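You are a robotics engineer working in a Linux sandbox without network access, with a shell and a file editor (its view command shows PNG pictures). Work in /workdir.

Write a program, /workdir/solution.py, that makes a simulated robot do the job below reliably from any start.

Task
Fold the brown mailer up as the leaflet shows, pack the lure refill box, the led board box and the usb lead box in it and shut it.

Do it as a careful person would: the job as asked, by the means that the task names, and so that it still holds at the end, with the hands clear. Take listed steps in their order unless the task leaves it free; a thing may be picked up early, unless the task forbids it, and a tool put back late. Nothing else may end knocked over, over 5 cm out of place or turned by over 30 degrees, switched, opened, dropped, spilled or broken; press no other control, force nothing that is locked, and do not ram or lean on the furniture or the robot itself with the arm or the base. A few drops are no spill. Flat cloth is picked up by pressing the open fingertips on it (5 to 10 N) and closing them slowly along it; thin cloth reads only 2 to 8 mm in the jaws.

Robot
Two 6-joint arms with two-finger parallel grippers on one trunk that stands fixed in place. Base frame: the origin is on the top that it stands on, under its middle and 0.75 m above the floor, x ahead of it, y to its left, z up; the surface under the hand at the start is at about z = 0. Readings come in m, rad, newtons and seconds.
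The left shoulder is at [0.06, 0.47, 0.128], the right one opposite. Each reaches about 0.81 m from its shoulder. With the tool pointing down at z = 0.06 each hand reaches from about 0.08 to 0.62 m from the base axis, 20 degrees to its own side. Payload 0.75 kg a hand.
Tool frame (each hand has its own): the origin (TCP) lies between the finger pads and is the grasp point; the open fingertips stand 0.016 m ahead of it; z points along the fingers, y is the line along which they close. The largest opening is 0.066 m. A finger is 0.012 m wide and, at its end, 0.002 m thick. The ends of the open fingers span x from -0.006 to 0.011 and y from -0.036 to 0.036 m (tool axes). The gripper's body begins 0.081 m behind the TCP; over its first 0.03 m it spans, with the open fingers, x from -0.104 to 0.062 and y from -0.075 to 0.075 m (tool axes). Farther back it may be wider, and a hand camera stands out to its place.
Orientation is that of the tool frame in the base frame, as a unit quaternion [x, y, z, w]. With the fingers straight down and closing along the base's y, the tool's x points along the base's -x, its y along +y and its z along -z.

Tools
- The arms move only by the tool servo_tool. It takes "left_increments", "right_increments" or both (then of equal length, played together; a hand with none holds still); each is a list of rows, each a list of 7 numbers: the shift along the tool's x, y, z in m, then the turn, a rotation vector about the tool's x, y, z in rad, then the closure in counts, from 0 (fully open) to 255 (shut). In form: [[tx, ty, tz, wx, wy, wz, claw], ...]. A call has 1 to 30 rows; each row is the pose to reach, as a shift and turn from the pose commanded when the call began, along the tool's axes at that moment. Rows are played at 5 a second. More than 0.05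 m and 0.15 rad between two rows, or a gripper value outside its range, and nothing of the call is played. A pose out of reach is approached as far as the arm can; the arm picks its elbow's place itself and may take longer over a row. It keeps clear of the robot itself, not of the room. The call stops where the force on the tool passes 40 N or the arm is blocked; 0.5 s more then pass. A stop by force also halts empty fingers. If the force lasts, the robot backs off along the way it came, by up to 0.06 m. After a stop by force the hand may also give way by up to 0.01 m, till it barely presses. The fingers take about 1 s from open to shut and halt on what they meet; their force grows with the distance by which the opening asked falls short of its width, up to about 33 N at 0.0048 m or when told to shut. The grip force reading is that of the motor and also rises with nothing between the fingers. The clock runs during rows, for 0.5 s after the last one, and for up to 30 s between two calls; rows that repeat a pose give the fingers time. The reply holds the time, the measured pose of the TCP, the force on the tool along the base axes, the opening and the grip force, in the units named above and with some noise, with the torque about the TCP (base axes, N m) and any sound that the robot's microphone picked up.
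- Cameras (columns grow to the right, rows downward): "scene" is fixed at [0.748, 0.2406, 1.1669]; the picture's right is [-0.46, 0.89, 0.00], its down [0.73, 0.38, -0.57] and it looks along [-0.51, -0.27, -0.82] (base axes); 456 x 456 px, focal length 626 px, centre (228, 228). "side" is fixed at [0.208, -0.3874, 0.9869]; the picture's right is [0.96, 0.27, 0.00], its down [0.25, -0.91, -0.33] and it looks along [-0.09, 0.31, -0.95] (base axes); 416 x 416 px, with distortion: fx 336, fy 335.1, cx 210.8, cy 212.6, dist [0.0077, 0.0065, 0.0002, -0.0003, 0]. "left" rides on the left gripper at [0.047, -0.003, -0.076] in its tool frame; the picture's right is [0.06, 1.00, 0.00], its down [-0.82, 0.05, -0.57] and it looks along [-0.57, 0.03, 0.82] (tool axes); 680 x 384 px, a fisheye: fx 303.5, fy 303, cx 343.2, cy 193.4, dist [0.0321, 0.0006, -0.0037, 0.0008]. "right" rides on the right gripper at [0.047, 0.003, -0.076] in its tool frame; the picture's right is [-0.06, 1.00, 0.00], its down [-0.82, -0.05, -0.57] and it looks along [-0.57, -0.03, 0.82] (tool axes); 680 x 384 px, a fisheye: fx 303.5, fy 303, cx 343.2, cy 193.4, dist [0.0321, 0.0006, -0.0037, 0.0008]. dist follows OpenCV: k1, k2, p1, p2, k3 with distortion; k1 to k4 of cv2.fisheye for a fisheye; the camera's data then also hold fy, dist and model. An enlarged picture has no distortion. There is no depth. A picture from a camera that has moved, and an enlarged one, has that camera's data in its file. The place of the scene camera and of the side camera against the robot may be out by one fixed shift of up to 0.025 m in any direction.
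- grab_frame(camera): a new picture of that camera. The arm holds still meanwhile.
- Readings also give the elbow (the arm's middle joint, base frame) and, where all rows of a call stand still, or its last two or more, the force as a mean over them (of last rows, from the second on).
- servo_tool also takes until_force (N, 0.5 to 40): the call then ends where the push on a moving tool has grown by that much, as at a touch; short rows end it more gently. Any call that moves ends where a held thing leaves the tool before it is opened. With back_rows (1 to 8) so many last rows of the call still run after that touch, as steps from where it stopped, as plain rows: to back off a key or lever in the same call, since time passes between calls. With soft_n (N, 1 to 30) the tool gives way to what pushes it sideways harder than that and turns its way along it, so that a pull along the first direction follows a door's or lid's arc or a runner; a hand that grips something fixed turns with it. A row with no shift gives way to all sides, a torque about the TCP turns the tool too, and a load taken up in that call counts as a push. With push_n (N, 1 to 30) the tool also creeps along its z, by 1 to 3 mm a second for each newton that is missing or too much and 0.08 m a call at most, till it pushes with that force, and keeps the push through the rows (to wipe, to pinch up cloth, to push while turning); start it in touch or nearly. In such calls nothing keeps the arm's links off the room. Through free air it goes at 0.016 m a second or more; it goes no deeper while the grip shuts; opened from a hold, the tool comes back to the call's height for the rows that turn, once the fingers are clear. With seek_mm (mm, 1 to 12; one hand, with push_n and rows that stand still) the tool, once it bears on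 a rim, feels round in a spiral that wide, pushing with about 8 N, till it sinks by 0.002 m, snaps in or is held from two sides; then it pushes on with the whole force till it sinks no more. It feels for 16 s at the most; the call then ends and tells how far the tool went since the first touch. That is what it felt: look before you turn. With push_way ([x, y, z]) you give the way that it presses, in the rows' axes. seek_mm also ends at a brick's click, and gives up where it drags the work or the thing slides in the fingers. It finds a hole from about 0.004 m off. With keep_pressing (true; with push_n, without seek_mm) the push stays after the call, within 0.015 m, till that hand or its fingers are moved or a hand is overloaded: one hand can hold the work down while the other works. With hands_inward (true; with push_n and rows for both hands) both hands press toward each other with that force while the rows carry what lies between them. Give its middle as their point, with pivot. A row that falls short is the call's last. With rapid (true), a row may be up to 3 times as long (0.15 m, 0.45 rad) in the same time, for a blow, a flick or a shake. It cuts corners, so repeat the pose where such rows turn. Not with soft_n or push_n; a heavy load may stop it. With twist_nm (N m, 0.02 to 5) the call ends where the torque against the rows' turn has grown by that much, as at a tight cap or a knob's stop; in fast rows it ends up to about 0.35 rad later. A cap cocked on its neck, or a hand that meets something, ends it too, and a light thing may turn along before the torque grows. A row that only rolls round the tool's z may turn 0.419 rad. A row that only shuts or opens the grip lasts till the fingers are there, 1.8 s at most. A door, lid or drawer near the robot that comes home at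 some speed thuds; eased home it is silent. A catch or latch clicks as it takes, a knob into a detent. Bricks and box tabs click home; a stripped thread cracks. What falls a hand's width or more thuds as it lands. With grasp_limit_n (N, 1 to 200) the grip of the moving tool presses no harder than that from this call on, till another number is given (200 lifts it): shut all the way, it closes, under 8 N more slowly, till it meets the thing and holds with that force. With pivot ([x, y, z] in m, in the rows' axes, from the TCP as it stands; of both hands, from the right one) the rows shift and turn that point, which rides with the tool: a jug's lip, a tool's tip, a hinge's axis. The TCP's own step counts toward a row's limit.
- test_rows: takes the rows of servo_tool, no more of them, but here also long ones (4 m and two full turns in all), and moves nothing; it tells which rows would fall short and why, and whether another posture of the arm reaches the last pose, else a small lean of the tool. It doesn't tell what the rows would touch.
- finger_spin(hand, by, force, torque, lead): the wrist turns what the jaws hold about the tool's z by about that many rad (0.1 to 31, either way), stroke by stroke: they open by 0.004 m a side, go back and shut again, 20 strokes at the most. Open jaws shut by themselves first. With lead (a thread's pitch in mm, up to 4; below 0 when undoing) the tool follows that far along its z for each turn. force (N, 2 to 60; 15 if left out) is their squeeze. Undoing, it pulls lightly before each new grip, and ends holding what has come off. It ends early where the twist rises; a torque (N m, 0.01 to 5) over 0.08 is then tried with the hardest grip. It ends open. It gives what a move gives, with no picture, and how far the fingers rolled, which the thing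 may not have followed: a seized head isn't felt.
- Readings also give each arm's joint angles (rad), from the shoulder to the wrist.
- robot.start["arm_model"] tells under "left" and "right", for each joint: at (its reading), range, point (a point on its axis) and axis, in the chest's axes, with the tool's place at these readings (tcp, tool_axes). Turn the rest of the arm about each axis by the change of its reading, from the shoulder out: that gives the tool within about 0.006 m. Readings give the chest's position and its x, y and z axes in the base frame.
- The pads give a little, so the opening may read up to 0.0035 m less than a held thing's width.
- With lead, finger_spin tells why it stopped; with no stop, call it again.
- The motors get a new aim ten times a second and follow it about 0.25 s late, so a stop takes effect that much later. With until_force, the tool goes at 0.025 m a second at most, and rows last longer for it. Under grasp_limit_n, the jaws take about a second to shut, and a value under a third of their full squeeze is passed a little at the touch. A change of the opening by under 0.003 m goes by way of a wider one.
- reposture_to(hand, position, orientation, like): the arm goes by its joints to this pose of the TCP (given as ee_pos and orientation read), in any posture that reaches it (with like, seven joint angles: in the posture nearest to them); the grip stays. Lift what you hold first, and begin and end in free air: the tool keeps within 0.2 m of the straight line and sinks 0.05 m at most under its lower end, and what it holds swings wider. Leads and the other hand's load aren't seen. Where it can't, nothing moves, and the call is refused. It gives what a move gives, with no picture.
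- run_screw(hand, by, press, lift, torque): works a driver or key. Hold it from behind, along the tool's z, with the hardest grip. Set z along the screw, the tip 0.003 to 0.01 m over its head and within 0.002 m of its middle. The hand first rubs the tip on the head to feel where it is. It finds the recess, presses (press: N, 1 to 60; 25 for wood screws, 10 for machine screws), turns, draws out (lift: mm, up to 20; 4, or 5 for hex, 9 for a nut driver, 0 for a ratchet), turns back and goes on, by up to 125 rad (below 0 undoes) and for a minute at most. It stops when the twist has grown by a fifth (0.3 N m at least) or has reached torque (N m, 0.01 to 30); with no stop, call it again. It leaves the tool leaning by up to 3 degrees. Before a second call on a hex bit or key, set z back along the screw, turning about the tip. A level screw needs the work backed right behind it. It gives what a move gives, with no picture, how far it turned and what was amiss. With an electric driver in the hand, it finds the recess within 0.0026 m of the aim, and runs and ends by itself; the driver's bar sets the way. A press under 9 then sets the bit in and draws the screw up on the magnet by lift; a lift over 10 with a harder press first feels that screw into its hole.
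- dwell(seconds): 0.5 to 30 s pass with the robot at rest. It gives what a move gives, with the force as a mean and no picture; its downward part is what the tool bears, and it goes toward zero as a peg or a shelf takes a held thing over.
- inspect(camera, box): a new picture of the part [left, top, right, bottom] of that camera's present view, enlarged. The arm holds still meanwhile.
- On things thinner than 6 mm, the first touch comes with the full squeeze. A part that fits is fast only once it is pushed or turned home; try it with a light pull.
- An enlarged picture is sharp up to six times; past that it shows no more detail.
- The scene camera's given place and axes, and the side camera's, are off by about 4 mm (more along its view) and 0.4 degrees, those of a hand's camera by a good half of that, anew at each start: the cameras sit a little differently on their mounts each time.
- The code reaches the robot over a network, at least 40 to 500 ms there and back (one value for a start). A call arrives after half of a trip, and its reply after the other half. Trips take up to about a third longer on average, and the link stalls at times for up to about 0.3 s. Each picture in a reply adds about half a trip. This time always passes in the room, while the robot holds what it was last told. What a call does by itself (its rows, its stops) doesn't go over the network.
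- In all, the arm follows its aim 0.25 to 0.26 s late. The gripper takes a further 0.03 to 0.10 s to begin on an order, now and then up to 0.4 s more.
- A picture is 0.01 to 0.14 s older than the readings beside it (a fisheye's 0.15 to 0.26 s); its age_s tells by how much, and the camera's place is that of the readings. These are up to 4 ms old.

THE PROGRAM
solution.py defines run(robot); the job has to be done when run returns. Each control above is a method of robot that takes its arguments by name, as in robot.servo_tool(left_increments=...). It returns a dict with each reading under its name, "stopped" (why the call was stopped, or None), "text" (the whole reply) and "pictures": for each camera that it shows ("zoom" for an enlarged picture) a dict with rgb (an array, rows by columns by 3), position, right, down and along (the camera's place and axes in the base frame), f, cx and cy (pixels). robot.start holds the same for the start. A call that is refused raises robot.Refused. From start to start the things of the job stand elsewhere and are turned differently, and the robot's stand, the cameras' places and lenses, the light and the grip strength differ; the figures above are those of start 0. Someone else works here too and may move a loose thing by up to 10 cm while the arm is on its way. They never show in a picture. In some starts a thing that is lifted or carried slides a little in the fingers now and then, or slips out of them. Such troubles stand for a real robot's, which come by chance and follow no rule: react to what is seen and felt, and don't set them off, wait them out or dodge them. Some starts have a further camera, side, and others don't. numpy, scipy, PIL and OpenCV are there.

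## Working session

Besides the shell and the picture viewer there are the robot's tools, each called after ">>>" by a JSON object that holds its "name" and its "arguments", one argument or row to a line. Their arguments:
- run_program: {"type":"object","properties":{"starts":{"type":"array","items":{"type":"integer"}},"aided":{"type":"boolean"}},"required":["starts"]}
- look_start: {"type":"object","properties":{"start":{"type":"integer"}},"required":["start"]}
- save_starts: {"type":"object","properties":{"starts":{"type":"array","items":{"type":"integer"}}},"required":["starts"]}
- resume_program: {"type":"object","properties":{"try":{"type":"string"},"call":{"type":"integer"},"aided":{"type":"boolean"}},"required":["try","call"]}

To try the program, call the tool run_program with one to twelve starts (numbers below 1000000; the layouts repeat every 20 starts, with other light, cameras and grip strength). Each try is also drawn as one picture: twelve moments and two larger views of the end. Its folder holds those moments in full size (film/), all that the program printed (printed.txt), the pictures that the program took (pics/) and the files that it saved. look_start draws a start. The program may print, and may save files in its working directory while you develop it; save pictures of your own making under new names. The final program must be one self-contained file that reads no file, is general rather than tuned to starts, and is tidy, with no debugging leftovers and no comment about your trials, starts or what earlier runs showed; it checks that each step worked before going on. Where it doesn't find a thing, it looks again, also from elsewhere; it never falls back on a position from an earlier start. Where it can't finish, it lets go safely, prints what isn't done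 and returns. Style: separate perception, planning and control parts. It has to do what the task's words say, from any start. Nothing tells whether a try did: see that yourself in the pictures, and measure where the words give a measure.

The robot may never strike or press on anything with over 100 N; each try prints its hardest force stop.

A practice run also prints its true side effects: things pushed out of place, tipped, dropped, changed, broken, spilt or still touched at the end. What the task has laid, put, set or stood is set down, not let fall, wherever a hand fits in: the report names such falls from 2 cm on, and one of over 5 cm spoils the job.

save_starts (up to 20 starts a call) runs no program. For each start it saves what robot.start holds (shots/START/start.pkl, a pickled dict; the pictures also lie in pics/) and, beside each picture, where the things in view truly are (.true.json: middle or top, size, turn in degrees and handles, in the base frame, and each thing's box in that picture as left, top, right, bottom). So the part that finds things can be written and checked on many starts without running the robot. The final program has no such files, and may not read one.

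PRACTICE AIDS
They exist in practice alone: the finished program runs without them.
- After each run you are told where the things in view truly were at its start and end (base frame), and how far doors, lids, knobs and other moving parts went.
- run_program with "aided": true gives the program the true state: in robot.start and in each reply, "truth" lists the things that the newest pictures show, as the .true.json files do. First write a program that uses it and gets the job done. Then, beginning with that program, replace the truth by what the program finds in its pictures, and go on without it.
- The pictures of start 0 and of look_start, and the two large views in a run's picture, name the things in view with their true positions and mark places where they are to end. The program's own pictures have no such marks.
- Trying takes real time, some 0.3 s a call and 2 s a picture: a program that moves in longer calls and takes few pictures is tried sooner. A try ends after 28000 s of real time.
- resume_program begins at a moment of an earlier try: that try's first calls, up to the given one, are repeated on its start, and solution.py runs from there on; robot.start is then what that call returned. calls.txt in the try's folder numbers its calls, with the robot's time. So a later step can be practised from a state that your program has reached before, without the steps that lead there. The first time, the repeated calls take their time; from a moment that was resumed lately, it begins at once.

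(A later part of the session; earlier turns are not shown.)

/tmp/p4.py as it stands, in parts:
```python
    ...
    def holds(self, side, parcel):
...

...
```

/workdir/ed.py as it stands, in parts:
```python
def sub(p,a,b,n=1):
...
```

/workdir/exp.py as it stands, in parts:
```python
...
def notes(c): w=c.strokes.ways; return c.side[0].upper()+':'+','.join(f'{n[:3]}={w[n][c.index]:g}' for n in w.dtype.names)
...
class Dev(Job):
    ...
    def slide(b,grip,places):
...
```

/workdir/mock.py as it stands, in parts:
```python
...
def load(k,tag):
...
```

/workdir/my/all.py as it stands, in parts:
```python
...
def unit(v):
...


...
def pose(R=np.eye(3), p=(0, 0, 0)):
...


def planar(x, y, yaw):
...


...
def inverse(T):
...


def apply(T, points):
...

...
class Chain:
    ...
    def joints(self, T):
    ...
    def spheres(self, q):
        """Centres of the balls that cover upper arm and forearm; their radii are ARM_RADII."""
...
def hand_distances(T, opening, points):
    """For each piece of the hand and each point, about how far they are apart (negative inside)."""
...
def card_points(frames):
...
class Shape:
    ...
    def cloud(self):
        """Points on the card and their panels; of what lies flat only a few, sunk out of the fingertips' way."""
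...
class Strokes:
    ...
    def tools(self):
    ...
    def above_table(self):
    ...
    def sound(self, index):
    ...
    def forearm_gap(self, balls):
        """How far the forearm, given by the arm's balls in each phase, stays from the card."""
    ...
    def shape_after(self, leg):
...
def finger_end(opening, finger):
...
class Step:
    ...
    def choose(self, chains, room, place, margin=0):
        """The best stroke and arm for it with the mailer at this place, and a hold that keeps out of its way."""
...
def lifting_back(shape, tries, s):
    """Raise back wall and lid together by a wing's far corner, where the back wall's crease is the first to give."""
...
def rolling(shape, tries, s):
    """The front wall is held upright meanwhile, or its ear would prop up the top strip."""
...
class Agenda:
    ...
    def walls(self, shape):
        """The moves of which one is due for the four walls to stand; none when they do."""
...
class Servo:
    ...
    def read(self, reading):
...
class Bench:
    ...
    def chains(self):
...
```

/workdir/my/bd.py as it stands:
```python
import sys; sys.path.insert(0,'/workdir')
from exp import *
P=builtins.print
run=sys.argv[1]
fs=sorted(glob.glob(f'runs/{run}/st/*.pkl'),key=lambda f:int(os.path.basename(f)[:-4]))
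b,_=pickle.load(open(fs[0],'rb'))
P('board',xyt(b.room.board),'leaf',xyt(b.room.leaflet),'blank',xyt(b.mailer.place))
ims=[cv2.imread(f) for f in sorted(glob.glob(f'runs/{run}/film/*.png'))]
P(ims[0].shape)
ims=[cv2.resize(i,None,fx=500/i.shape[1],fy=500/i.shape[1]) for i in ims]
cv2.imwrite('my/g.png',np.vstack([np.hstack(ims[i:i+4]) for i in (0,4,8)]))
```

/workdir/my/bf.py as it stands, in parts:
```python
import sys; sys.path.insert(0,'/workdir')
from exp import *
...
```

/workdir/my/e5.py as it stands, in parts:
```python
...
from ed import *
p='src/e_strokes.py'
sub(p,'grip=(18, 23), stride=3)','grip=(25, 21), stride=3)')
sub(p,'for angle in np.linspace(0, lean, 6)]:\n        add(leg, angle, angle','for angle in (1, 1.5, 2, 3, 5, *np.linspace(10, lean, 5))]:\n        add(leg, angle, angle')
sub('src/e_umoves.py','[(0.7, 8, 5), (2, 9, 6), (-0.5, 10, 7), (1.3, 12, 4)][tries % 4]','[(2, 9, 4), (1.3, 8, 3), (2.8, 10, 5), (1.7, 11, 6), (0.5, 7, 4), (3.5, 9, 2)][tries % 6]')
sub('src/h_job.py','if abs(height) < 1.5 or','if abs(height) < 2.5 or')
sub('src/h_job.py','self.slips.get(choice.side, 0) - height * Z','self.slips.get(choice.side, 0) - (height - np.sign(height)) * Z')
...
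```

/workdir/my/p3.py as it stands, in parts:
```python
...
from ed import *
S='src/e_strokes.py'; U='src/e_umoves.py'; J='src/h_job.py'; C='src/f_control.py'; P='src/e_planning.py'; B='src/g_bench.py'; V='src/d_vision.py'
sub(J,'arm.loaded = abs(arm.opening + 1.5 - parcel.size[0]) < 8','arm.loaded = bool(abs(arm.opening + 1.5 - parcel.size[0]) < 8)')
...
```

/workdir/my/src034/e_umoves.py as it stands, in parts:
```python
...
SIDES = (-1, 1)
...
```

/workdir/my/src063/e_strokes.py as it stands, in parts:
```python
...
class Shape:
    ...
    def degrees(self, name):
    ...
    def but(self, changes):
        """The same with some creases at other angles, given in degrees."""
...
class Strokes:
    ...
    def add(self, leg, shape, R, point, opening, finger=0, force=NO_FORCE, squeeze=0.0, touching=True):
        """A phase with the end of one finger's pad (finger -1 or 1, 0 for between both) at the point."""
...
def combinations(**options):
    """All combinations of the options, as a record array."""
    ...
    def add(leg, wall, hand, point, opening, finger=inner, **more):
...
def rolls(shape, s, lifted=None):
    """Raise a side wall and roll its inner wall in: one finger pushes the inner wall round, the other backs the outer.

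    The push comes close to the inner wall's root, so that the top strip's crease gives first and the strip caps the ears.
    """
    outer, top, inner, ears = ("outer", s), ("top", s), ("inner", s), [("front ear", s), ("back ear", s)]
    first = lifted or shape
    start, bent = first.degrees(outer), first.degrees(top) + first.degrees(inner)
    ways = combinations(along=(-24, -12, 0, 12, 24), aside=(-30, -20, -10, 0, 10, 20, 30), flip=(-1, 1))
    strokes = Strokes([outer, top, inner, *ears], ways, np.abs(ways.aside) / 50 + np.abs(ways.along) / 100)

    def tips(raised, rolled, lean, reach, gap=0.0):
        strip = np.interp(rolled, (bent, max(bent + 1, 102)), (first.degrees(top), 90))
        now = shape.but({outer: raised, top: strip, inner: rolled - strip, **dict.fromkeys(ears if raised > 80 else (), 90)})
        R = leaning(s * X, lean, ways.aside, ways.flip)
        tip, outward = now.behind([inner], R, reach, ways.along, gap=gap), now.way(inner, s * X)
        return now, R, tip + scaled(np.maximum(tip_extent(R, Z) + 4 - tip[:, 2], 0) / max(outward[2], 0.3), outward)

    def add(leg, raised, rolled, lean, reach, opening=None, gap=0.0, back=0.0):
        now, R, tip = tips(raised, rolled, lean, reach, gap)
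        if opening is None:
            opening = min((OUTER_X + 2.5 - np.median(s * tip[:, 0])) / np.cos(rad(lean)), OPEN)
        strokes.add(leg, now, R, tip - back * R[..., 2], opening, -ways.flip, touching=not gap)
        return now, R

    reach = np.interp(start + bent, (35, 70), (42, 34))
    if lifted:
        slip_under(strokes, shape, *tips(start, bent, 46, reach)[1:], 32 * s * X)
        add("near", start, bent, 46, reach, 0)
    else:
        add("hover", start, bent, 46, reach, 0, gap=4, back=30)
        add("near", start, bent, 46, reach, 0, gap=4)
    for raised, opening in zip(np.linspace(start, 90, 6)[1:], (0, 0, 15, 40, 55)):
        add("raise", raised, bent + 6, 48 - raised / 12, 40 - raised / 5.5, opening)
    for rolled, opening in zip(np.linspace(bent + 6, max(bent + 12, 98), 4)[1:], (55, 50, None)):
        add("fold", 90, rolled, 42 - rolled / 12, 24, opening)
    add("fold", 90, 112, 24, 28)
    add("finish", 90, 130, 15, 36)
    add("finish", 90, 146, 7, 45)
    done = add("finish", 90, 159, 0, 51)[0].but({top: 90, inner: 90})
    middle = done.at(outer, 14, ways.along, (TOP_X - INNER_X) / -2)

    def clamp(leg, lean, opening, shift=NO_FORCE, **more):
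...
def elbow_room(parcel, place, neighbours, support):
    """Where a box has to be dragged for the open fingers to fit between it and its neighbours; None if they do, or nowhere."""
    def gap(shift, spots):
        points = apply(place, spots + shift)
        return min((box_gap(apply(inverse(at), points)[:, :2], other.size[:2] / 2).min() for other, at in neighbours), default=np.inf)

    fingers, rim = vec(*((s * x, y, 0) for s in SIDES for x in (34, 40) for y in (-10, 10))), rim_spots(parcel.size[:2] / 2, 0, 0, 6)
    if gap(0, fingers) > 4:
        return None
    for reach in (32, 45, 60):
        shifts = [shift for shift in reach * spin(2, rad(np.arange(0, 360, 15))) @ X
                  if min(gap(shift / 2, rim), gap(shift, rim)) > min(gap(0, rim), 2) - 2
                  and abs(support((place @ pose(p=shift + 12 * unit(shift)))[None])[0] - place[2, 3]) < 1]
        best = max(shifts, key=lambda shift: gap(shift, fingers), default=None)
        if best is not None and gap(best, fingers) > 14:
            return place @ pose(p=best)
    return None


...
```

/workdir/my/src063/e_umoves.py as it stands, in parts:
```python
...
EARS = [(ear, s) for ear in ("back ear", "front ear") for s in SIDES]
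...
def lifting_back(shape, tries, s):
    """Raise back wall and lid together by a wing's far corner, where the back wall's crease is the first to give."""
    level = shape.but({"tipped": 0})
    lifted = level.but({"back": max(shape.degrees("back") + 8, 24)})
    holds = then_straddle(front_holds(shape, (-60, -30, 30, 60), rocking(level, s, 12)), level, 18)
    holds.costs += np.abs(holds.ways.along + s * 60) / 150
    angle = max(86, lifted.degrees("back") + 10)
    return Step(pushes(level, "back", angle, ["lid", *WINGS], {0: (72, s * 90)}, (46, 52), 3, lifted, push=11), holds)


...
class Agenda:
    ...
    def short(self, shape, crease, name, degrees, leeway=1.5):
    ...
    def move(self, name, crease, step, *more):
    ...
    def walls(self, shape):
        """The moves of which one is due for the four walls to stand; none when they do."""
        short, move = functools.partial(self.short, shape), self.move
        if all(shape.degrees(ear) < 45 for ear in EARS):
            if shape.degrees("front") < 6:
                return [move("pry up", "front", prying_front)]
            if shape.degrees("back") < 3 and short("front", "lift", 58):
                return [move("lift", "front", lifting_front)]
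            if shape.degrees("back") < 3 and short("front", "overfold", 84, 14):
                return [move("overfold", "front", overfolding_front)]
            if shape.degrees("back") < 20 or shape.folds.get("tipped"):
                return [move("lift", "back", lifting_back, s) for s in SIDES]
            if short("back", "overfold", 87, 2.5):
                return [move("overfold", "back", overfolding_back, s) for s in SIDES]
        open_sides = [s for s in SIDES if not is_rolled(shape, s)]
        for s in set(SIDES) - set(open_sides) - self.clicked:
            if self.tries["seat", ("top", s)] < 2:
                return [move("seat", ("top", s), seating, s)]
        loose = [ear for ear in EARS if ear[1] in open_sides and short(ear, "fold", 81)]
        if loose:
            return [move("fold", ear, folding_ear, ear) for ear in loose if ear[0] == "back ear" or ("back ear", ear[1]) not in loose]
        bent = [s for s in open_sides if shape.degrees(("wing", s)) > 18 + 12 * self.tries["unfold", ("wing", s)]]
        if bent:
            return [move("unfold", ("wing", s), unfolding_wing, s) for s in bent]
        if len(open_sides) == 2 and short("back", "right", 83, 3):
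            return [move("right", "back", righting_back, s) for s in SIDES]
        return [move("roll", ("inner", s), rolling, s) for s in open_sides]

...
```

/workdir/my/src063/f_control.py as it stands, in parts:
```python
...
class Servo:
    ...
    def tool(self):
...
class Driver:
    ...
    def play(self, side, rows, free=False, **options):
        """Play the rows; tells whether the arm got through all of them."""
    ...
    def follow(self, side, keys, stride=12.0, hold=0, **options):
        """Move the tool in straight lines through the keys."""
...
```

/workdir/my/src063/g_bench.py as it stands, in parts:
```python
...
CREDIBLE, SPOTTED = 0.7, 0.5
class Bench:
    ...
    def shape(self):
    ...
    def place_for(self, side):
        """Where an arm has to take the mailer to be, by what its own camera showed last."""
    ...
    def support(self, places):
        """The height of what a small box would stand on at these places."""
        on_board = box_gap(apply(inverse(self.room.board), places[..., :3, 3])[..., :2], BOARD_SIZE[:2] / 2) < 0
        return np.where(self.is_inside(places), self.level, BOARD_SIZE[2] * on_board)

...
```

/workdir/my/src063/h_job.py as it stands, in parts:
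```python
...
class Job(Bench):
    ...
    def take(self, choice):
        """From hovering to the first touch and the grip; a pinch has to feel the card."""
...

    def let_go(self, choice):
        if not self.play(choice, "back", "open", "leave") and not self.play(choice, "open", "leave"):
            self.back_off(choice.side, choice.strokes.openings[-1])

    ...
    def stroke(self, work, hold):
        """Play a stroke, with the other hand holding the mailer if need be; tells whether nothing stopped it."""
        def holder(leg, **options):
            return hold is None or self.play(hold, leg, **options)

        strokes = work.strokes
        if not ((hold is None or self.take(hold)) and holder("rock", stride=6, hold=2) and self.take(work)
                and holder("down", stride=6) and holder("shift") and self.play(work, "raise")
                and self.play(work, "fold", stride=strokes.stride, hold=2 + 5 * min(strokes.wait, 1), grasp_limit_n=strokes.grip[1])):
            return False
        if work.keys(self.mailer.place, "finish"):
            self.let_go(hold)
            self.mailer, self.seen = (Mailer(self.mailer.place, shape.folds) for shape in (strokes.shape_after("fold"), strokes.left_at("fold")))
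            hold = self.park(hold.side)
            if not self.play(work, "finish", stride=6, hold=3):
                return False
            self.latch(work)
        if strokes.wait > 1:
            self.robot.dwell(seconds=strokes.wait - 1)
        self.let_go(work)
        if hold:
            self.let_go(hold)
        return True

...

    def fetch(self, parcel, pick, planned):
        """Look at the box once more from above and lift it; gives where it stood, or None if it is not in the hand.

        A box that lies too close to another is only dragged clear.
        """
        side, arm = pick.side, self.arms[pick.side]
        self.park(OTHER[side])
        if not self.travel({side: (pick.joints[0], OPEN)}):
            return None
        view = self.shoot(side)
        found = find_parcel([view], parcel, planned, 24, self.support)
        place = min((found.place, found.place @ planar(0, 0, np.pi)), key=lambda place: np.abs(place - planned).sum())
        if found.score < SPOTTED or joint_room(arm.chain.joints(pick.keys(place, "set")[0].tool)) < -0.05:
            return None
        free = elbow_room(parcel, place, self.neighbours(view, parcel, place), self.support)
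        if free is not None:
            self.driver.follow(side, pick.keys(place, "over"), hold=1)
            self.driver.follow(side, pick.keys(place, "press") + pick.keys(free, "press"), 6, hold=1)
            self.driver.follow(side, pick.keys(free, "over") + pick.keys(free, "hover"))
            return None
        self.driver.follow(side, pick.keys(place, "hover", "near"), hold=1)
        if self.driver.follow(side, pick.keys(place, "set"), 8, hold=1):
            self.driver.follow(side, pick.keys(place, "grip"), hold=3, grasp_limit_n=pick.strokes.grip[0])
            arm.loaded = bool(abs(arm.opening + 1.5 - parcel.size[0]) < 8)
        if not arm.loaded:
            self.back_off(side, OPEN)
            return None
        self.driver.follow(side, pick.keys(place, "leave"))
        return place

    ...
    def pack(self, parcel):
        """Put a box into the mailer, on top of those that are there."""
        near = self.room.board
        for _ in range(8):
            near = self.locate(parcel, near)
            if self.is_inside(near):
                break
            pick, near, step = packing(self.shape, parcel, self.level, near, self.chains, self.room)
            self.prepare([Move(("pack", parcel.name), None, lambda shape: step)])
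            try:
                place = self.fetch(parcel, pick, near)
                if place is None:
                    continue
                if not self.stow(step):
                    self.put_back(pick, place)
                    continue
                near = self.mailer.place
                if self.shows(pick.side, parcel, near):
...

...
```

```bash
cd /workdir; cat > /tmp/e1.py <<'EOF'
import sys; sys.path.insert(0,'/workdir')
from ed import *
S='src/e_strokes.py'; U='src/e_umoves.py'; B='src/g_bench.py'; J='src/h_job.py'
# support at the board's rim
sub(B,'''"""The height of what a small box would stand on at these places."""''','''"""The height of what a small box would stand on at these places; one at the board's rim lies on it."""''')
sub(B,"BOARD_SIZE[:2] / 2) < 0\n        return np.where(self.is_inside","BOARD_SIZE[:2] / 2) < 13\n        return np.where(self.is_inside")
sub(S,"shift + 12 * unit(shift)","shift + 25 * unit(shift)")
# re-roll
sub(S,'''so that the top strip's crease gives first and the strip caps the ears.
''','''so that the top strip's crease gives first and the strip caps the ears.
    A wall that is curled in already is taken between the fingers from the outset.
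''')
sub(S,'''    ways = combinations(along=(-24, -12, 0, 12, 24), aside=(-30, -20''','''    curled = bent > 55
    ways = combinations(along=(-24, -12, 0, 12, 24), aside=(-30, -20''')
sub(S,'''        if opening is None:
            opening = min((OUTER_X + 2.5 - np.median(s * tip[:, 0])) / np.cos(rad(lean)), OPEN)
''','''        if opening is None or curled:
            inside = np.median((OUTER_X - s * tip[:, 0]) * np.sin(rad(raised)) + tip[:, 2] * np.cos(rad(raised)))
            opening = min((inside + 2.5 + 5 * gap) / np.sin(rad(raised + lean)), OPEN)
''')
sub(S,'''        add("raise", raised, bent + 6, 48 - raised / 12, 40 - raised / 5.5, opening)
    for rolled, opening in zip(np.linspace(bent + 6, max(bent + 12, 98), 4)[1:], (55, 50, None)):''','''        add("raise", raised, led, 48 - raised / 12, 40 - raised / 5.5, opening)
    for rolled, opening in zip(np.linspace(led, max(led + 6, 98), 4)[1:], (55, 50, None)):''')
sub(S,'''    reach = np.interp(start + bent, (35, 70), (42, 34))
''','''    reach, led = np.interp(start + bent, (35, 70), (42, 34)), max(bent + 6, 100 * curled)
''')
# lifting with a bent wing
sub(U,'''    """Raise back wall and lid together by a wing's far corner, where the back wall's crease is the first to give."""
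    level = shape.but({"tipped": 0})
''','''    """Raise back wall and lid together by a wing's far corner, where the back wall's crease is the first to give.

    Under a wing that is bent up, the fingers go on to the lid itself.
    """
    level, along = shape.but({"tipped": 0}), s * np.interp(shape.degrees(("wing", s)), (8, 30), (90, 66))
''')
sub(U,"{0: (72, s * 90)}","{0: (72, along)}")
sub(U,'''                return [move("lift", "back", lifting_back, s) for s in SIDES]
''','''                return [move("lift", "back", lifting_back, s) for s in sound_first]
''')
sub(U,'''overfolding_back, s) for s in SIDES]''','''overfolding_back, s) for s in sound_first]''')
sub(U,'''        if all(shape.degrees(ear) < 45 for ear in EARS):
''','''        sound_first = sorted(SIDES, key=lambda s: shape.degrees(("wing", s)) > 12)
        if all(shape.degrees(ear) < 45 for ear in EARS):
''')
sub(U,'''if ear[1] in open_sides and short(ear, "fold", 81)]''','''if ear[1] in open_sides and short(ear, "fold", 68 if shape.degrees(("outer", ear[1])) > 30 else 81)]''')
# rock correction, tolerance, patience
sub(J,'''    def let_go(self, choice):
''','''    def rock(self, hold):
        """Tilt the mailer, if the hold is meant to; an arm that sags under it aims higher."""
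        arm, keys = self.arms[hold.side], hold.keys(self.place_for(hold.side), "rock")
        if not self.play(hold, "rock", stride=6, hold=2):
            return False
        sag = keys[-1].tool[2, 3] - arm.tool[2, 3] if keys else 0
        higher = pose(p=min(sag, 14) * Z) @ self.place_for(hold.side)
        return sag < 7 or self.driver.follow(hold.side, hold.keys(higher, "rock"), 6, hold=2)

    def let_go(self, choice):
''')
sub(J,'''        def holder(leg, **options):
            return hold is None or self.play(hold, leg, **options)
''','''        def holder(leg, **options):
            return hold is None or self.play(hold, leg, **options)
''')
sub(J,'''        if not ((hold is None or self.take(hold)) and holder("rock", stride=6, hold=2) and self.take(work)''','''        if not ((hold is None or self.take(hold) and self.rock(hold)) and self.take(work)''')
sub(J,"def fetch(self, parcel, pick, planned):","def fetch(self, parcel, pick, planned, certainty):")
sub(J,"if found.score < SPOTTED or joint_room","if found.score < certainty or joint_room")
sub(J,'''        for _ in range(8):
            near = self.locate''','''        for attempt in range(8):
            near = self.locate''')
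sub(J,"self.fetch(parcel, pick, near)","self.fetch(parcel, pick, near, SPOTTED * (1 if attempt < 4 else 0.5))")
sub(J,">= 18:",">= 10:")
EOF
python3 /tmp/e1.py; grep -n "time" src/f_control.py | head; grep -n "fetch" dev.py mock.py harness.py | head; W=200 ./lg 063 50 | awk "/plan .*'close'/{f=1} f" | head -40; cat my/bf.py
```

```text
 plan ('close', 'lid') 1.8 R:alo=0,asi=0,fli=1 L:x=0,lea=56,swi=0,fli=-1 5s
  [604] glance sh0.79 mv [-0.7 -1.6 -0.1]
[606] set+grip l tip [-0.3 59.8 44.3] err [-0.4  0.1  0.4] F [-5.  4.  3.] op 65.7
   TEXT 609 ['stopped in row 2 (right hand): the held thing left the tool; the commanded pose is now the measured one']
[610] fold r tip [ -1.6 -37.2  73.5] err [0.3 1.  4.4] F [-1. -8. 10.] op 58.3
   anchor 614 left [ -1.26   1.16 -13.92]
   anchor 616 right [ 0.25  0.57 -5.47]
  [620] seen sh0.84 mv [ 0.2 -4.3  0.1] L~1
== FW=87 BW=92 L=53 TF=56 LFE=90 LBE=90 LLW=95 LOW=90 LWT=80 LIW=100 RFE=90 RBE=90 RLW=95 ROW=90 RWT=80 RIW=100 call 620 t=1218 cpu=137 @17:51:10 
 plan ('close', 'lid') 0.76 R:alo=0,asi=0,fli=1 L:x=0,lea=56,swi=0,fli=1 0s
  [624] glance sh0.94 mv [-0.6 -3.2 -0.2]
[626] set+grip l tip [ 1.1 58.6 46.8] err [ 1.1  1.2 -1.4] F [-4.  3.  2.] op 65.7
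[628] fold r tip [ -0.  -39.4  67.8] err [ 1.8 -0.3 -0.5] F [-1. -7. 11.] op 58.9
KeyError: 'dev: budget used up'

import sys; sys.path.insert(0,'/workdir')
from exp import *
P=builtins.print
run,n=sys.argv[1].split(':')
b,_=pickle.load(open(f'runs/{run}/st/{n}.pkl','rb')); b.agenda.broken=Counter()
mv=b.agenda.walls(b.shape); P([m.name for m in mv],believed(b.mailer),xyt(b.mailer.place))
step=mv[0].step(b.shape)
S=Slides(b.shape,b.mailer.place,b.chains,b.room,b.rng)
cells=np.flatnonzero(S.resting>=0); P(len(cells))
cells=cells[np.isfinite(S.lengths[S.resting[cells]])]; P(len(cells))
cells=cells[step.room_left(b.room,S.places[cells])>12]; P(len(cells))
t=time.time(); h=step.promise(b.chains,S.places[cells]); P('promise',time.time()-t); e=S.lengths[S.resting[cells]]/900
out=[]; t=time.time()
for k,i in enumerate(b.rng.permutation(np.flatnonzero(h<3))):
    if time.time()-t>20: break
    p=step.choose(b.chains,b.room,S.places[cells[i]],margin=6)
    out.append((p.cost if p else np.inf,k,i,p))
P(len(out),sum(np.isfinite(o[0]) for o in out),time.time()-t)
for c,k,i,p in sorted(out,key=lambda o:o[0])[:8]: P(round(c,2),k,xyt(S.places[cells[i]]),round(h[i],2),round(e[i],2),*[notes(x) for x in (p or [0])[1:] if x])
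```

```bash
cd /workdir; cat src/f_control.py; sed -n 1,40p exp.py; ls runs/063_start41/st runs/063_start55/st | tr '\n' ' '
```

```text
# ======================================================================================
# Control
# ======================================================================================

class Slipped(Trouble):
    """What a hand carried has left it."""


Row = namedtuple("Row", "q opening force squeeze", defaults=(NO_FORCE, 0.0))


class Servo:
    """One soft arm: turns wanted joint angles into commands that allow for sag, friction and a push."""

    FRICTION = vec(4, 14, 8.5, 4, 4.5, 4.5) * 1e-3
    STIFFNESS = vec(100, 265, 227, 30, 37, 20) * 1e3
    SAG = vec(0, 42, 28, 40, 30, 0) * 1e-6

    def __init__(self, side, reading):
        self.side, self.chain = side, Chain(side)
        self.asked, self.loaded, self.boldness, self.adrift = OPEN, False, 1.0, False
        self.read(reading)
        self.command = pose(np.diag([-1.0, 1, -1]), self.read_pose[:3, 3])
        self.bias, self.slack, self.friction = np.zeros(6), np.zeros(6), self.FRICTION.copy()
        self.aim, self.grip, self.push, self.squeeze = self.read_q, OPEN, NO_FORCE, 0.0

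    def read(self, reading):
        side = self.side
        self.read_pose = pose(Rotation.from_quat(reading[side + "_orientation"]).as_matrix(),
                              1000 * np.array(reading[side + "_ee_pos"]))
        self.read_q = self.joints_for(self.read_pose)
        self.adrift |= np.abs(self.posture(self.read_q) - reading[side + "_joint angles"]).max() > 1
        self.opening = 1000 * reading[side + "_opening"]
        self.force = np.array(reading.get(side + "_mean force", reading[side + "_force"]))

    def posture(self, q):
        """Joint angles as the robot counts them."""
        mirror = -np.sign(SHOULDERS[self.side][1])
        return np.insert(q * vec(mirror, 1, 1, mirror, 1, mirror), 2, 0)

    def joints_for(self, read_pose):
        return solve_joints(inverse(self.chain.nominal) @ read_pose)

    @property
    def q(self):
        return self.read_q + self.chain.zeros

    @property
    def tool(self):
        return self.chain.tool(self.q)

    @property
    def wanted(self):
        """The true joint angles that the last row asked for."""
        return self.aim + self.chain.zeros

    @property
    def row(self):
        return Row(self.wanted, self.grip, self.push, self.squeeze)

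    def halt(self):
        """Take note that the robot has dropped the command for the pose at that moment, from which the arm may have sunk since."""
        self.adrift |= np.linalg.norm(difference(self.command, self.read_pose)[:3]) > 2.5
        self.command, self.aim, self.push = self.read_pose, self.read_q, NO_FORCE
        self.take_up_slack()

    def fall_short(self):
        """Take note that the robot has put a command of its own in place of the last, which can only be guessed."""
        self.command = self.chain.nominal @ links(self.read_q + self.droop(self.read_q)[0])[0]
        self.aim, self.push, self.adrift = self.read_q, NO_FORCE, True

    def droop(self, q, force=NO_FORCE):
        """How far the command must lead the joints to carry the hand, and how far to push with this force."""
        T, elbow, wrist, hinges = links(q)
        origins = np.array([0 * elbow, 0 * elbow, elbow, wrist, wrist, wrist])
        weight = np.cross(hinges, apply(T, -120 * Z) - origins)[:, 2]
        return self.SAG * weight + self.bias, np.cross(hinges, apply(T, TIP * Z) - origins) @ force / self.STIFFNESS

    def commands(self, rows, rapid=False):
        """The rows with the pose to command for each; rows are repeated where one step would be too long.

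        A joint's friction opposes its motion or, while it stands, any change of the push.
        """
        out, before, pushed, last = [], self.aim if self.push.any() else self.read_q, self.push, self.command
        for row in rows:
            q = row.q - self.chain.zeros
            sag, strain = self.droop(q, self.boldness * row.force)
            self.slack = np.clip(self.slack + (q - before + 0.4 * self.droop(q, row.force - pushed)[1]) / 0.0015, -1, 1)
            T = self.chain.nominal @ links(q + sag + strain + self.friction * self.slack)[0]
            step = difference(last, T)
            count = int(max(np.linalg.norm(step[:3]) / 47, np.linalg.norm(step[3:]) / 0.143) / (3 if rapid else 1)) + 1
            out += [(row, nudged(last, step * (i + 1) / count)) for i in range(count)]
            before, pushed, last = q, row.force, T
        return out

    def closure(self, row):
        """The gripper's count for a row. Small changes are left out, as the jaws would open to make them."""
        asked = 0 if self.loaded else float(np.clip(row.opening - row.squeeze, 0, OPEN))
        if abs(asked - self.asked) > 3.5 or asked in (0, OPEN):
            self.asked = asked
        return 255 * (1 - self.asked / OPEN)

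    def lead(self):
        return wrap(self.joints_for(self.command) - self.read_q) - self.droop(self.read_q)[0]

    def learn(self, q_before):
        """After a move through free air, bring sag and friction nearer to what the joints did."""
        miss = (self.lead() - self.friction * self.slack) * (np.abs(self.slack) > 0.99)
        miss = np.clip(miss, -0.01, 0.01) * (np.abs(self.read_q - q_before) > 0.002)
        self.bias += 0.35 * miss
        self.friction = np.clip(self.friction + 0.2 * miss * self.slack, 0.5 * self.FRICTION, 1.6 * self.FRICTION)
        self.take_up_slack()

    def take_up_slack(self):
        self.slack = np.clip(self.lead() / self.friction, -1, 1)


class Driver:
    """Plays paths on the robot and keeps its latest readings."""

    def __init__(self, robot):
        self.robot = robot
        self.arms = {side: Servo(side, robot.start) for side in SHOULDERS}
        self.heard = ""

    def note(self, reply):
        for arm in self.arms.values():
            arm.read(reply)
        return reply

    def play(self, side, rows, free=False, **options):
        """Play the rows; tells whether the arm got through all of them."""
        arm = self.arms[side]
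        commands = arm.commands(rows, options.get("rapid"))
        for part in np.array_split(np.arange(len(commands)), -(-len(commands) // 30)):
            (chunk, poses), q_before = zip(*(commands[i] for i in part)), arm.read_q
            steps = [inverse(arm.command) @ T for T in poses]
            increments = [[*(T[:3, 3] / 1000).tolist(), *rotvec(T).tolist(), arm.closure(row)] for T, row in zip(steps, chunk)]
            reply = self.note(self.robot.servo_tool(**{side + "_increments": increments}, **options))
            self.heard += reply["text"]
            arm.command, arm.aim = poses[-1], chunk[-1].q - arm.chain.zeros
            arm.grip, arm.push, arm.squeeze = chunk[-1][1:]
            other_row, parted = self.arms[OTHER[side]].row, re.search(r"row (\d+).*left the tool", reply["text"])
            for pressing in self.arms.values():
                if re.search(pressing.side + " hand.*passed its limit", reply["text"]):
                    pressing.boldness = max(0.7 * pressing.boldness, 0.4)
            cut_short = reply["stopped"] or "out of reach" in reply["text"]
            if reply["stopped"]:
                for halted in self.arms.values():
                    halted.halt()
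            elif cut_short:
                arm.fall_short()
            if arm.loaded and (parted or arm.opening < 25):
                arm.loaded = False
                raise Slipped(f"a box has slipped out of the {side} hand")
            if parted:
                # Card that merely shifts between the fingers ends a call too.
                rest = [row for row, _ in commands[part[0] + int(parted[1]):]]
                if other_row.force.any():
                    self.play(OTHER[side], [other_row])
                return not rest or self.play(side, rest, **options)
            if cut_short:
                return False
        if free and not arm.adrift:
            arm.learn(q_before)
        return True

    def anchor(self, side):
        """In free air, give an arm whose command is only guessed that command as an absolute pose, in the usual posture."""
        arm = self.arms[side]
        q = np.clip(arm.joints_for(arm.command), JOINT_LOW - 0.08, JOINT_HIGH + 0.04)
        while wrist_radius(q) < 60:
            q[1] += 0.05
        T = arm.chain.nominal @ links(q)[0]
        with contextlib.suppress(self.robot.Refused):
            reply = self.robot.reposture_to(hand=side, position=(T[:3, 3] / 1000).tolist(), like=arm.posture(q).tolist(),
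                                            orientation=Rotation.from_matrix(T[:3, :3]).as_quat().tolist())
            arm.command, arm.adrift = T, False
            self.note(reply)
            arm.aim = arm.read_q
            arm.take_up_slack()

    def swing(self, side, waypoints, opening):
        """Move through free air, straight in joint space from waypoint to waypoint; an empty hand hurries between them."""
        arm, path = self.arms[side], []
        if arm.adrift:
            self.anchor(side)
        for ends in zip([arm.wanted, *waypoints], waypoints):
            leg = joint_path(ends, 40, 0.13)[1:]
            path += [q for i, q in enumerate(leg) if arm.loaded or i % 2 == 0 or i >= len(leg) - 2 or q[4] < 0.7]
        rows = [Row(q, now) for q, now in zip(path, openings_along(path, arm.grip, opening))]
        return self.play(side, rows, free=True, rapid=not arm.loaded)

    def follow(self, side, keys, stride=12.0, hold=0, **options):
        """Move the tool in straight lines through the keys."""
        arm = self.arms[side]
        keys = dense([Key(arm.chain.tool(arm.wanted), arm.grip, arm.push, arm.squeeze), *keys], stride, 0.1)[1:]
        rows = [Row(arm.chain.joints(key.tool), *key[1:]) for key in keys]
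        return self.play(side, rows + rows[-1:] * hold, **options)
from harness import *
def notes(c): w=c.strokes.ways; return c.side[0].upper()+':'+','.join(f'{n[:3]}={w[n][c.index]:g}' for n in w.dtype.names)
def _gs(v):
    d=dict(v.__dict__); d['rgb']=d['rgb'].astype(np.uint8)
    for k in('light','brown','green'): d.pop(k,None)
    return d
def _ss(v,d):
    v.__dict__.update(d); v.rgb=v.rgb.astype(np.float32); s=cv2.GaussianBlur(v.rgb,(0,0),0.8)+8
    v.light=np.log(s.mean(2)); v.brown=np.log(s[...,0]/s[...,2]); v.green=np.log(s[...,1]/np.sqrt(s[...,0]*s[...,2]))
View.__getstate__=_gs; View.__setstate__=_ss
def _gr(r): d=dict(r.__dict__); d.pop('fields',None); return d
Room.__getstate__=_gr
_measure=dev.measure; LAST={}
def spy_measure(V,m,s0,firm=()):
    s=_measure(V,m,s0,firm); LAST.update(V=V,m=m,s0=s0,s=s); return s
dev.measure=spy_measure
def believed(m): return ' '.join(f'{short(tname(c))}={np.degrees(a):.0f}' for c,a in m.folds.items() if a and c!='tipped')+' TIPPED'*bool(m.folds.get('tipped'))
class Dev(Job):
    loud={'clamp','latch','fold','finish','grip','rock','down','raise','lead','shift'}; snaps=False; current=('',); split=()
    def report(b,tag,m0,creases=()):
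        tr=b.robot.truth; n=b.robot.n; s=LAST['s']
        pickle.dump((LAST['V'],LAST['m'],LAST['s0'],s.mailer,dict(tr)),open(f'o{n}.pkl','wb'))
        bad=[f"{short(tname(c))}={np.degrees(s.mailer.folds[c]):.0f}/{tr[tname(c)]['now']:.0f}" for c in CREASES if tr.get(tname(c),{}).get('n',0)>n-len(LAST['V']) and abs(np.degrees(s.mailer.folds[c])-tr[tname(c)]['now'])>4]
        log(f'  [{n}] {tag} sh{s.share:.2f} mv',xyt(inverse(m0.place)@s.mailer.place),*(['BAD',*bad] if bad else []),*[f'{short(tname(c))}~{d:.0f}' for c,d in s.doubts.items() if d>12 or c in creases][:4],*[k[0]+str(v.round().astype(int).tolist()).replace(' ','') for k,v in s.slips.items() if np.abs(v).max()>3])
    def observe(b,*names):
        m=b.mailer
        try: Job.observe(b,*names)
        finally: b.report('seen',m,names)
    def glance(b,src,*names):
        m=b.mailer; s=Job.glance(b,src,*names); b.report('glance'+'' if s else 'NO',m,names); return s
    def prepare(b,moves):
        t=time.process_time(); mv,p=Job.prepare(b,moves); b.current=mv.name
        log(' plan',mv.name,round(p.cost,2),*[notes(c) for c in p[1:] if c],f'{time.process_time()-t:.0f}s'); return mv,p
    def slide(b,grip,places):
        log(' slide',notes(grip),xyt(places[0]),'->',xyt(places[-1]),len(places)); Job.slide(b,grip,places)
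    def travel(b,goals,*a):
        r=Job.travel(b,goals,*a)
        if not r: log('  no travel',list(goals),a)
        return r
    def play(b,c,*legs,**o):
runs/063_start41/st: 138.pkl 160.pkl 182.pkl 212.pkl 243.pkl 278.pkl 42.pkl 51.pkl 60.pkl 70.pkl 80.pkl 89.pkl  runs/063_start55/st: 108.pkl 157.pkl 192.pkl 205.pkl 218.pkl 242.pkl 265.pkl 284.pkl 302.pkl 325.pkl 338.pkl 386.pkl 409.pkl 42.pkl 423.pkl 446.pkl 462.pkl 485.pkl 501.pkl 51.pkl 61.pkl 71.pkl 80.pkl 90.pkl 99.pkl 
```

```bash
cd /workdir; grep -n "def fetch" -A3 exp.py; cat > /tmp/t1.py <<'EOF'
import sys; sys.path.insert(0,'/workdir')
from exp import *
P=builtins.print
b,_=pickle.load(open('runs/063_start41/st/138.pkl','rb'))
for mv in b.agenda.walls(b.shape):
    st=mv.step(b.shape); P(mv.name, st.strokes.above_table.sum(), sum(st.strokes.sound(i) for i in np.flatnonzero(st.strokes.above_table)[:200]))
    for pl in (b.mailer.place, planar(300,-173,rad(150)), planar(103,-102,rad(-156))):
        p=st.choose(b.chains,b.room,pl); P(' ',xyt(pl),p and (round(p.cost,2),[notes(c) for c in p[1:]]))
        if p: last=p
    if p:
      for ph,T in list(zip(st.strokes.phases,st.strokes.tools[p.work.index]))[:10]: P('   ',ph.leg,apply(T,TIP*Z).round(),round(ph.shape.degrees('back')))
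sh=b.shape.but({('wing',-1):0}); st=lifting_back(sh,0,-1); p=st.choose(b.chains,b.room,planar(300,-173,rad(150)))
for ph,T in list(zip(st.strokes.phases,st.strokes.tools[p.work.index]))[:4]: P('  flat ',ph.leg,apply(T,TIP*Z).round(),round(ph.shape.degrees('back')))
r=st.holds.shape_after('rock'); w=card_points(r.frames)[CARD_PANELS==NAMES.index(('wing',-1))]; P('rocked wing',w.min(0).round(),w.max(0).round()); P(PANELS['lid'].outline,PANELS[('wing',-1)].outline)
b,_=pickle.load(open('runs/063_start55/st/446.pkl','rb'))
for mv in b.agenda.walls(b.shape)[:1]:
    st=mv.step(b.shape); p=st.choose(b.chains,b.room,b.mailer.place); P(mv.name,p and (round(p.cost,2),[notes(c) for c in p[1:]]))
    P(sum(st.strokes.sound(i) for i in range(len(st.strokes.ways))))
    i=p.work.index if p else 0
    for ph,T in list(zip(st.strokes.phases,st.strokes.tools[i]))[:13]: P('   ',ph.leg,[apply(T,finger_end(ph.opening,f)).round()[[0,2]].tolist() for f in (-1,1)],round(ph.opening))
EOF
python3 /tmp/t1.py; python3 my/bd.py 063_start41
```

```text
76:    def fetch(b,parcel,pick,planned):
77-        r=Job.fetch(b,parcel,pick,planned); log(f'  [{b.robot.n}] fetch',notes(pick),None if r is None else xyt(r),'op',round(b.arms[pick.side].opening,1),'true',b.tp(parcel)); return r
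78-    def shows(b,side,parcel,near):
79-        v=b.shoot(side); f=find_parcel([v],parcel,near,32,b.support); pickle.dump((v,near,b.level,b.mailer),open(f'p{b.robot.n}.pkl','wb'))
('lift', 'back') 51 48
  [ 283.7 -154.   150.3] None
  [ 300. -173.  150.] None
  [ 103. -102. -156.] None
('lift', 'back') 48 6
  [ 283.7 -154.   150.3] (np.float64(2.74), ['R:azi=150,lea=52,rol=90,fol=0,ris=0', 'L:alo=-30,asi=-24,fli=-1'])
  [ 300. -173.  150.] (np.float64(2.87), ['R:azi=150,lea=52,rol=90,fol=0,ris=0', 'L:alo=-30,asi=-24,fli=-1'])
  [ 103. -102. -156.] (np.float64(1.29), ['R:azi=150,lea=52,rol=90,fol=0,ris=0', 'L:alo=30,asi=12,fli=1'])
    hover [-97. 230.  40.] 0
    near [-91. 223.  20.] 0
    near [-67. 195.  20.] 24
    fold [-67. 188.  44.] 33
    fold [-67. 175.  70.] 42
    fold [-67. 159.  91.] 51
    fold [-67. 140. 108.] 59
    fold [-67. 120. 121.] 68
    fold [-67.  98. 130.] 77
    fold [-67.  74. 135.] 86
  flat  hover [-121.  229.   43.] 0
  flat  near [-115.  222.   23.] 0
  flat  near [-91. 194.  23.] 24
  flat  fold [-91. 185.  49.] 33
rocked wing [-133.  122.   69.] [-80. 222.  80.]
[[ 82.  119.5]
 [ 82.  229.1]
 [-82.  229.1]
 [-82.  119.5]] [[ -82.   221.5]
 [-135.8  203. ]
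 [-135.8  168. ]
 [-127.   154. ]
 [-118.   143. ]
 [-109.   134. ]
 [ -98.   126.5]
 [ -90.   123. ]
 [ -82.   122. ]]
('roll', ('inner', -1)) (np.float64(1.01), ['R:alo=-24,asi=0,fli=-1', 'L:alo=-45,asi=-24,fli=1'])
10
    hover [[-178.0, 56.0], [-134.0, 101.0]] 63
    near [[-156.0, 35.0], [-113.0, 80.0]] 63
    raise [[-127.0, 45.0], [-98.0, 72.0]] 41
    raise [[-118.0, 45.0], [-89.0, 72.0]] 40
    raise [[-110.0, 44.0], [-80.0, 71.0]] 40
    raise [[-102.0, 41.0], [-71.0, 68.0]] 42
    raise [[-96.0, 36.0], [-63.0, 65.0]] 44
    fold [[-96.0, 40.0], [-62.0, 63.0]] 40
    fold [[-96.0, 40.0], [-63.0, 62.0]] 40
    fold [[-96.0, 39.0], [-63.0, 61.0]] 40
    fold [[-96.0, 41.0], [-59.0, 57.0]] 40
    finish [[-97.0, 34.0], [-57.0, 44.0]] 41
    finish [[-97.0, 25.0], [-58.0, 29.0]] 38
board [404.6  22.5   7.5] leaf [-196.8  171.8   42.2] blank [  96.3 -126.4   30.5]
(400, 640, 3)
```

```bash
cd /workdir; cat > /tmp/t2.py <<'EOF'
import sys,re; sys.path.insert(0,'/workdir')
from exp import *
P=builtins.print
for d in sorted(glob.glob('runs/063_start*'))+sorted(glob.glob('runs/059_start*')):
    L=open(d+'/out.txt').read().splitlines(); n=None; pl=None
    for k,l in enumerate(L):
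        if m:=re.match(r'== .*call (\d+)',l): n=m[1]; pl=None
        if m:=re.match(r' slide.*-> \[(.*?)\]',l): pl=[float(v) for v in m[1].split()]
        if m:=re.match(r" plan \('roll', \('inner', (-?1)\)\) (\S+) (.):alo=(\S+),asi=(\S+),fli=(\S+)",l):
            b,_=pickle.load(open(f'{d}/st/{n}.pkl','rb')); s=int(m[1])
            place=planar(pl[0],pl[1],rad(pl[2])) if pl else b.mailer.place
            st=rolling(b.shape,0,s).strokes; w=st.ways
            i=np.flatnonzero((w.along==float(m[4]))&(w.aside==float(m[5]))&(w.flip==float(m[6])))[0]
            ch=b.chains['left' if m[3]=='L' else 'right']; q=ch.joints(place@st.tools[i])
            fg=st.forearm_gap(apply(inverse(place),ch.spheres(q)))
            lidp=lambda ph: ph.shape.cloud[0][YIELDING[ph.shape.cloud[1]]>0]
            hg=min(hand_distances(T,ph.opening,lidp(ph)).min() for T,ph in zip(st.tools[i],st.phases))
            res=next((x for x in L[k:] if x.startswith('==')),'')
            P(d[5:],s,m[2],m[3],m[4],m[5],m[6],xyt(place).round(),'fg',round(fg),'hg',round(hg),'FW',round(b.shape.degrees('front')),'BW',round(b.shape.degrees('back')),'|',' '.join(re.findall(r'(?:BW|.LW|.OW)=\S+',res)))
EOF
python3 /tmp/t2.py
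```

```text
063_start47 -1 0.47 R -12 0 -1 [ 219. -186.  143.] fg 2 hg 7 FW 76 BW 89 | BW=86 LOW=90
063_start47 1 2.46 R 24 0 1 [ 280.  -44. -147.] fg 37 hg 23 FW 84 BW 86 | BW=86 LOW=90 ROW=90
063_start49 -1 0.75 R -24 0 -1 [349.   3. 102.] fg -3 hg 7 FW 80 BW 94 | BW=91 LOW=90
063_start49 1 1.14 L 0 20 1 [346.   9. 102.] fg 59 hg 17 FW 86 BW 91 | BW=91 LOW=90 ROW=90
063_start50 -1 2.28 R 0 -30 -1 [ 160. -259.  122.] fg 61 hg 32 FW 77 BW 89 | BW=84 LOW=90
063_start50 1 2.57 L 24 -10 1 [ 143. -110.   32.] fg -20 hg 9 FW 86 BW 84 | BW=86 LOW=90 ROW=90
063_start54 1 1.18 L 12 10 1 [272. 186.  81.] fg 19 hg 10 FW 76 BW 93 | BW=88 ROW=90
063_start54 -1 1.77 R 0 -10 -1 [ 94. 104. 142.] fg -7 hg 10 FW 84 BW 88 | BW=87 LOW=90 ROW=90
063_start55 -1 1.55 R -24 0 -1 [ 184. -215.  143.] fg 3 hg 9 FW 67 BW 92 | BW=74 LLW=59 LOW=51
063_start55 -1 0.75 R -24 0 -1 [ 212. -182.  155.] fg 0 hg 11 FW 70 BW 92 | BW=89 LOW=47
063_start55 -1 1.1 R -24 0 -1 [ 210. -188.  158.] fg 4 hg 19 FW 73 BW 89 | BW=87 LOW=47
063_start55 -1 0.9 R -12 0 -1 [ 212. -190.  160.] fg 5 hg 11 FW 72 BW 87 | BW=86 LOW=47
063_start55 -1 1.25 R -24 0 -1 [ 214. -193.  163.] fg 12 hg 22 FW 72 BW 86 | BW=86 LOW=47
063_start58 -1 2.2 R -12 -10 -1 [116.  73. 143.] fg -12 hg 12 FW 77 BW 92 | BW=89 LOW=90 RLW=6
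063_start58 1 0.62 L 12 10 1 [311. -22.  92.] fg 43 hg 15 FW 83 BW 89 | BW=89 LOW=90 RLW=7 ROW=90
063_start59 -1 1.95 R -24 0 -1 [ 92.  89. 134.] fg -6 hg 8 FW 78 BW 93 | BW=88 LOW=90 RLW=6
063_start59 1 0.7 L 24 0 1 [307.  16.  84.] fg 21 hg 16 FW 83 BW 88 | BW=88 LOW=90 RLW=5 ROW=90
063_start60 -1 0.64 R -12 0 -1 [ 202. -198.  148.] fg -2 hg 4 FW 77 BW 91 | BW=86 LOW=90
063_start60 1 2.01 R 0 0 1 [ 298.  -56. -153.] fg 15 hg 1 FW 85 BW 86 | BW=86 LOW=90 ROW=90
063_start66 -1 0.63 R -12 0 -1 [ 211. -162.  139.] fg -5 hg 1 FW 78 BW 92 | BW=87 LOW=90
063_start66 1 4.13 L 12 0 1 [ 130. -118.   29.] fg -33 hg 10 FW 85 BW 87 | BW=86 LOW=90 ROW=90
059_start40 -1 0.61 L -24 -10 1 [ 216. -148. -137.] fg 117 hg 19 FW 77 BW 76 | BW=71 LOW=52
059_start40 -1 0.25 R 0 0 -1 [ 200. -160.  156.] fg 30 hg 13 FW 86 BW 76 | BW=75 LOW=42
059_start40 -1 0.34 R 0 0 -1 [ 201. -161.  156.] fg 34 hg 15 FW 86 BW 75 | BW=75 LOW=40
059_start40 -1 0.4 R 0 0 -1 [ 200. -159.  157.] fg 33 hg 14 FW 87 BW 75 | BW=74 LOW=40
059_start40 -1 0.59 R -12 0 -1 [ 202. -157.  157.] fg 41 hg 24 FW 86 BW 74 | BW=75 LOW=41
059_start42 -1 0.8 R -12 0 -1 [274. 101. 100.] fg -6 hg 6 FW 76 BW 90 | BW=86 LLW=-4 LOW=90
059_start42 1 0.38 L 12 0 1 [375.  41.  90.] fg 8 hg 10 FW 87 BW 86 | BW=86 LLW=-7 LOW=90 ROW=90
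059_start43 -1 1.05 R -12 0 -1 [ 89. 105. 142.] fg -16 hg 5 FW 79 BW 90 | BW=84 LOW=90
059_start43 1 0.57 L 12 0 1 [326.  86.  82.] fg 25 hg 14 FW 85 BW 84 | BW=85 LOW=90 ROW=90
059_start44 -1 0.78 R -12 -10 -1 [ 274. -135.   98.] fg 20 hg 9 FW 77 BW 94 | BW=88 LOW=90
059_start44 1 1.68 L 24 0 1 [158. -74.  38.] fg -17 hg 20 FW 84 BW 88 | BW=87 LOW=90 ROW=90
059_start45 -1 0.86 R -12 0 -1 [ 193. -205.  150.] fg -1 hg 5 FW 74 BW 91 | BW=86 LOW=90
059_start45 1 0.76 L 12 0 1 [172. 156.  49.] fg 14 hg 11 FW 86 BW 86 | BW=86 LOW=90 ROW=90
059_start46 -1 1.06 R 0 -20 -1 [ 203. -201.  110.] fg 45 hg 20 FW 78 BW 89 | BW=86 LOW=90
059_start46 1 2.2 L 12 0 1 [ 128. -110.   28.] fg -30 hg 11 FW 86 BW 86 | BW=86 LOW=90 ROW=90
059_start48 1 0.74 L 12 10 1 [293. 111.  84.] fg 24 hg 10 FW 78 BW 93 | BW=89 LLW=18 ROW=90
059_start48 -1 1.5 R 0 -20 -1 [140.  45. 135.] fg 9 hg 9 FW 85 BW 89 | BW=84 LLW=62 LOW=90 ROW=90
059_start51 -1 1.66 R -12 0 -1 [111.  92. 143.] fg -16 hg 4 FW 77 BW 91 | BW=84 LOW=90
059_start51 1 0.56 L 0 10 1 [287. -26.  83.] fg 40 hg 15 FW 83 BW 84 | BW=85 LOW=90 RLW=3 ROW=90
059_start53 -1 0.63 R -24 0 -1 [ 203. -171.  143.] fg 7 hg 8 FW 73 BW 89 | BW=84 LLW=11 LOW=90
059_start53 1 1.6 L 24 -10 1 [ 101. -107.   24.] fg -24 hg 9 FW 84 BW 84 | BW=86 LLW=11 LOW=90 ROW=89
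059_start56 1 1.13 L 12 10 1 [208.  25.  72.] fg 30 hg 18 FW 77 BW 90 | BW=87 ROW=90
059_start56 -1 1.28 R -12 0 -1 [248. 124. 102.] fg 15 hg 10 FW 86 BW 87 | BW=87 LOW=90 ROW=90
```

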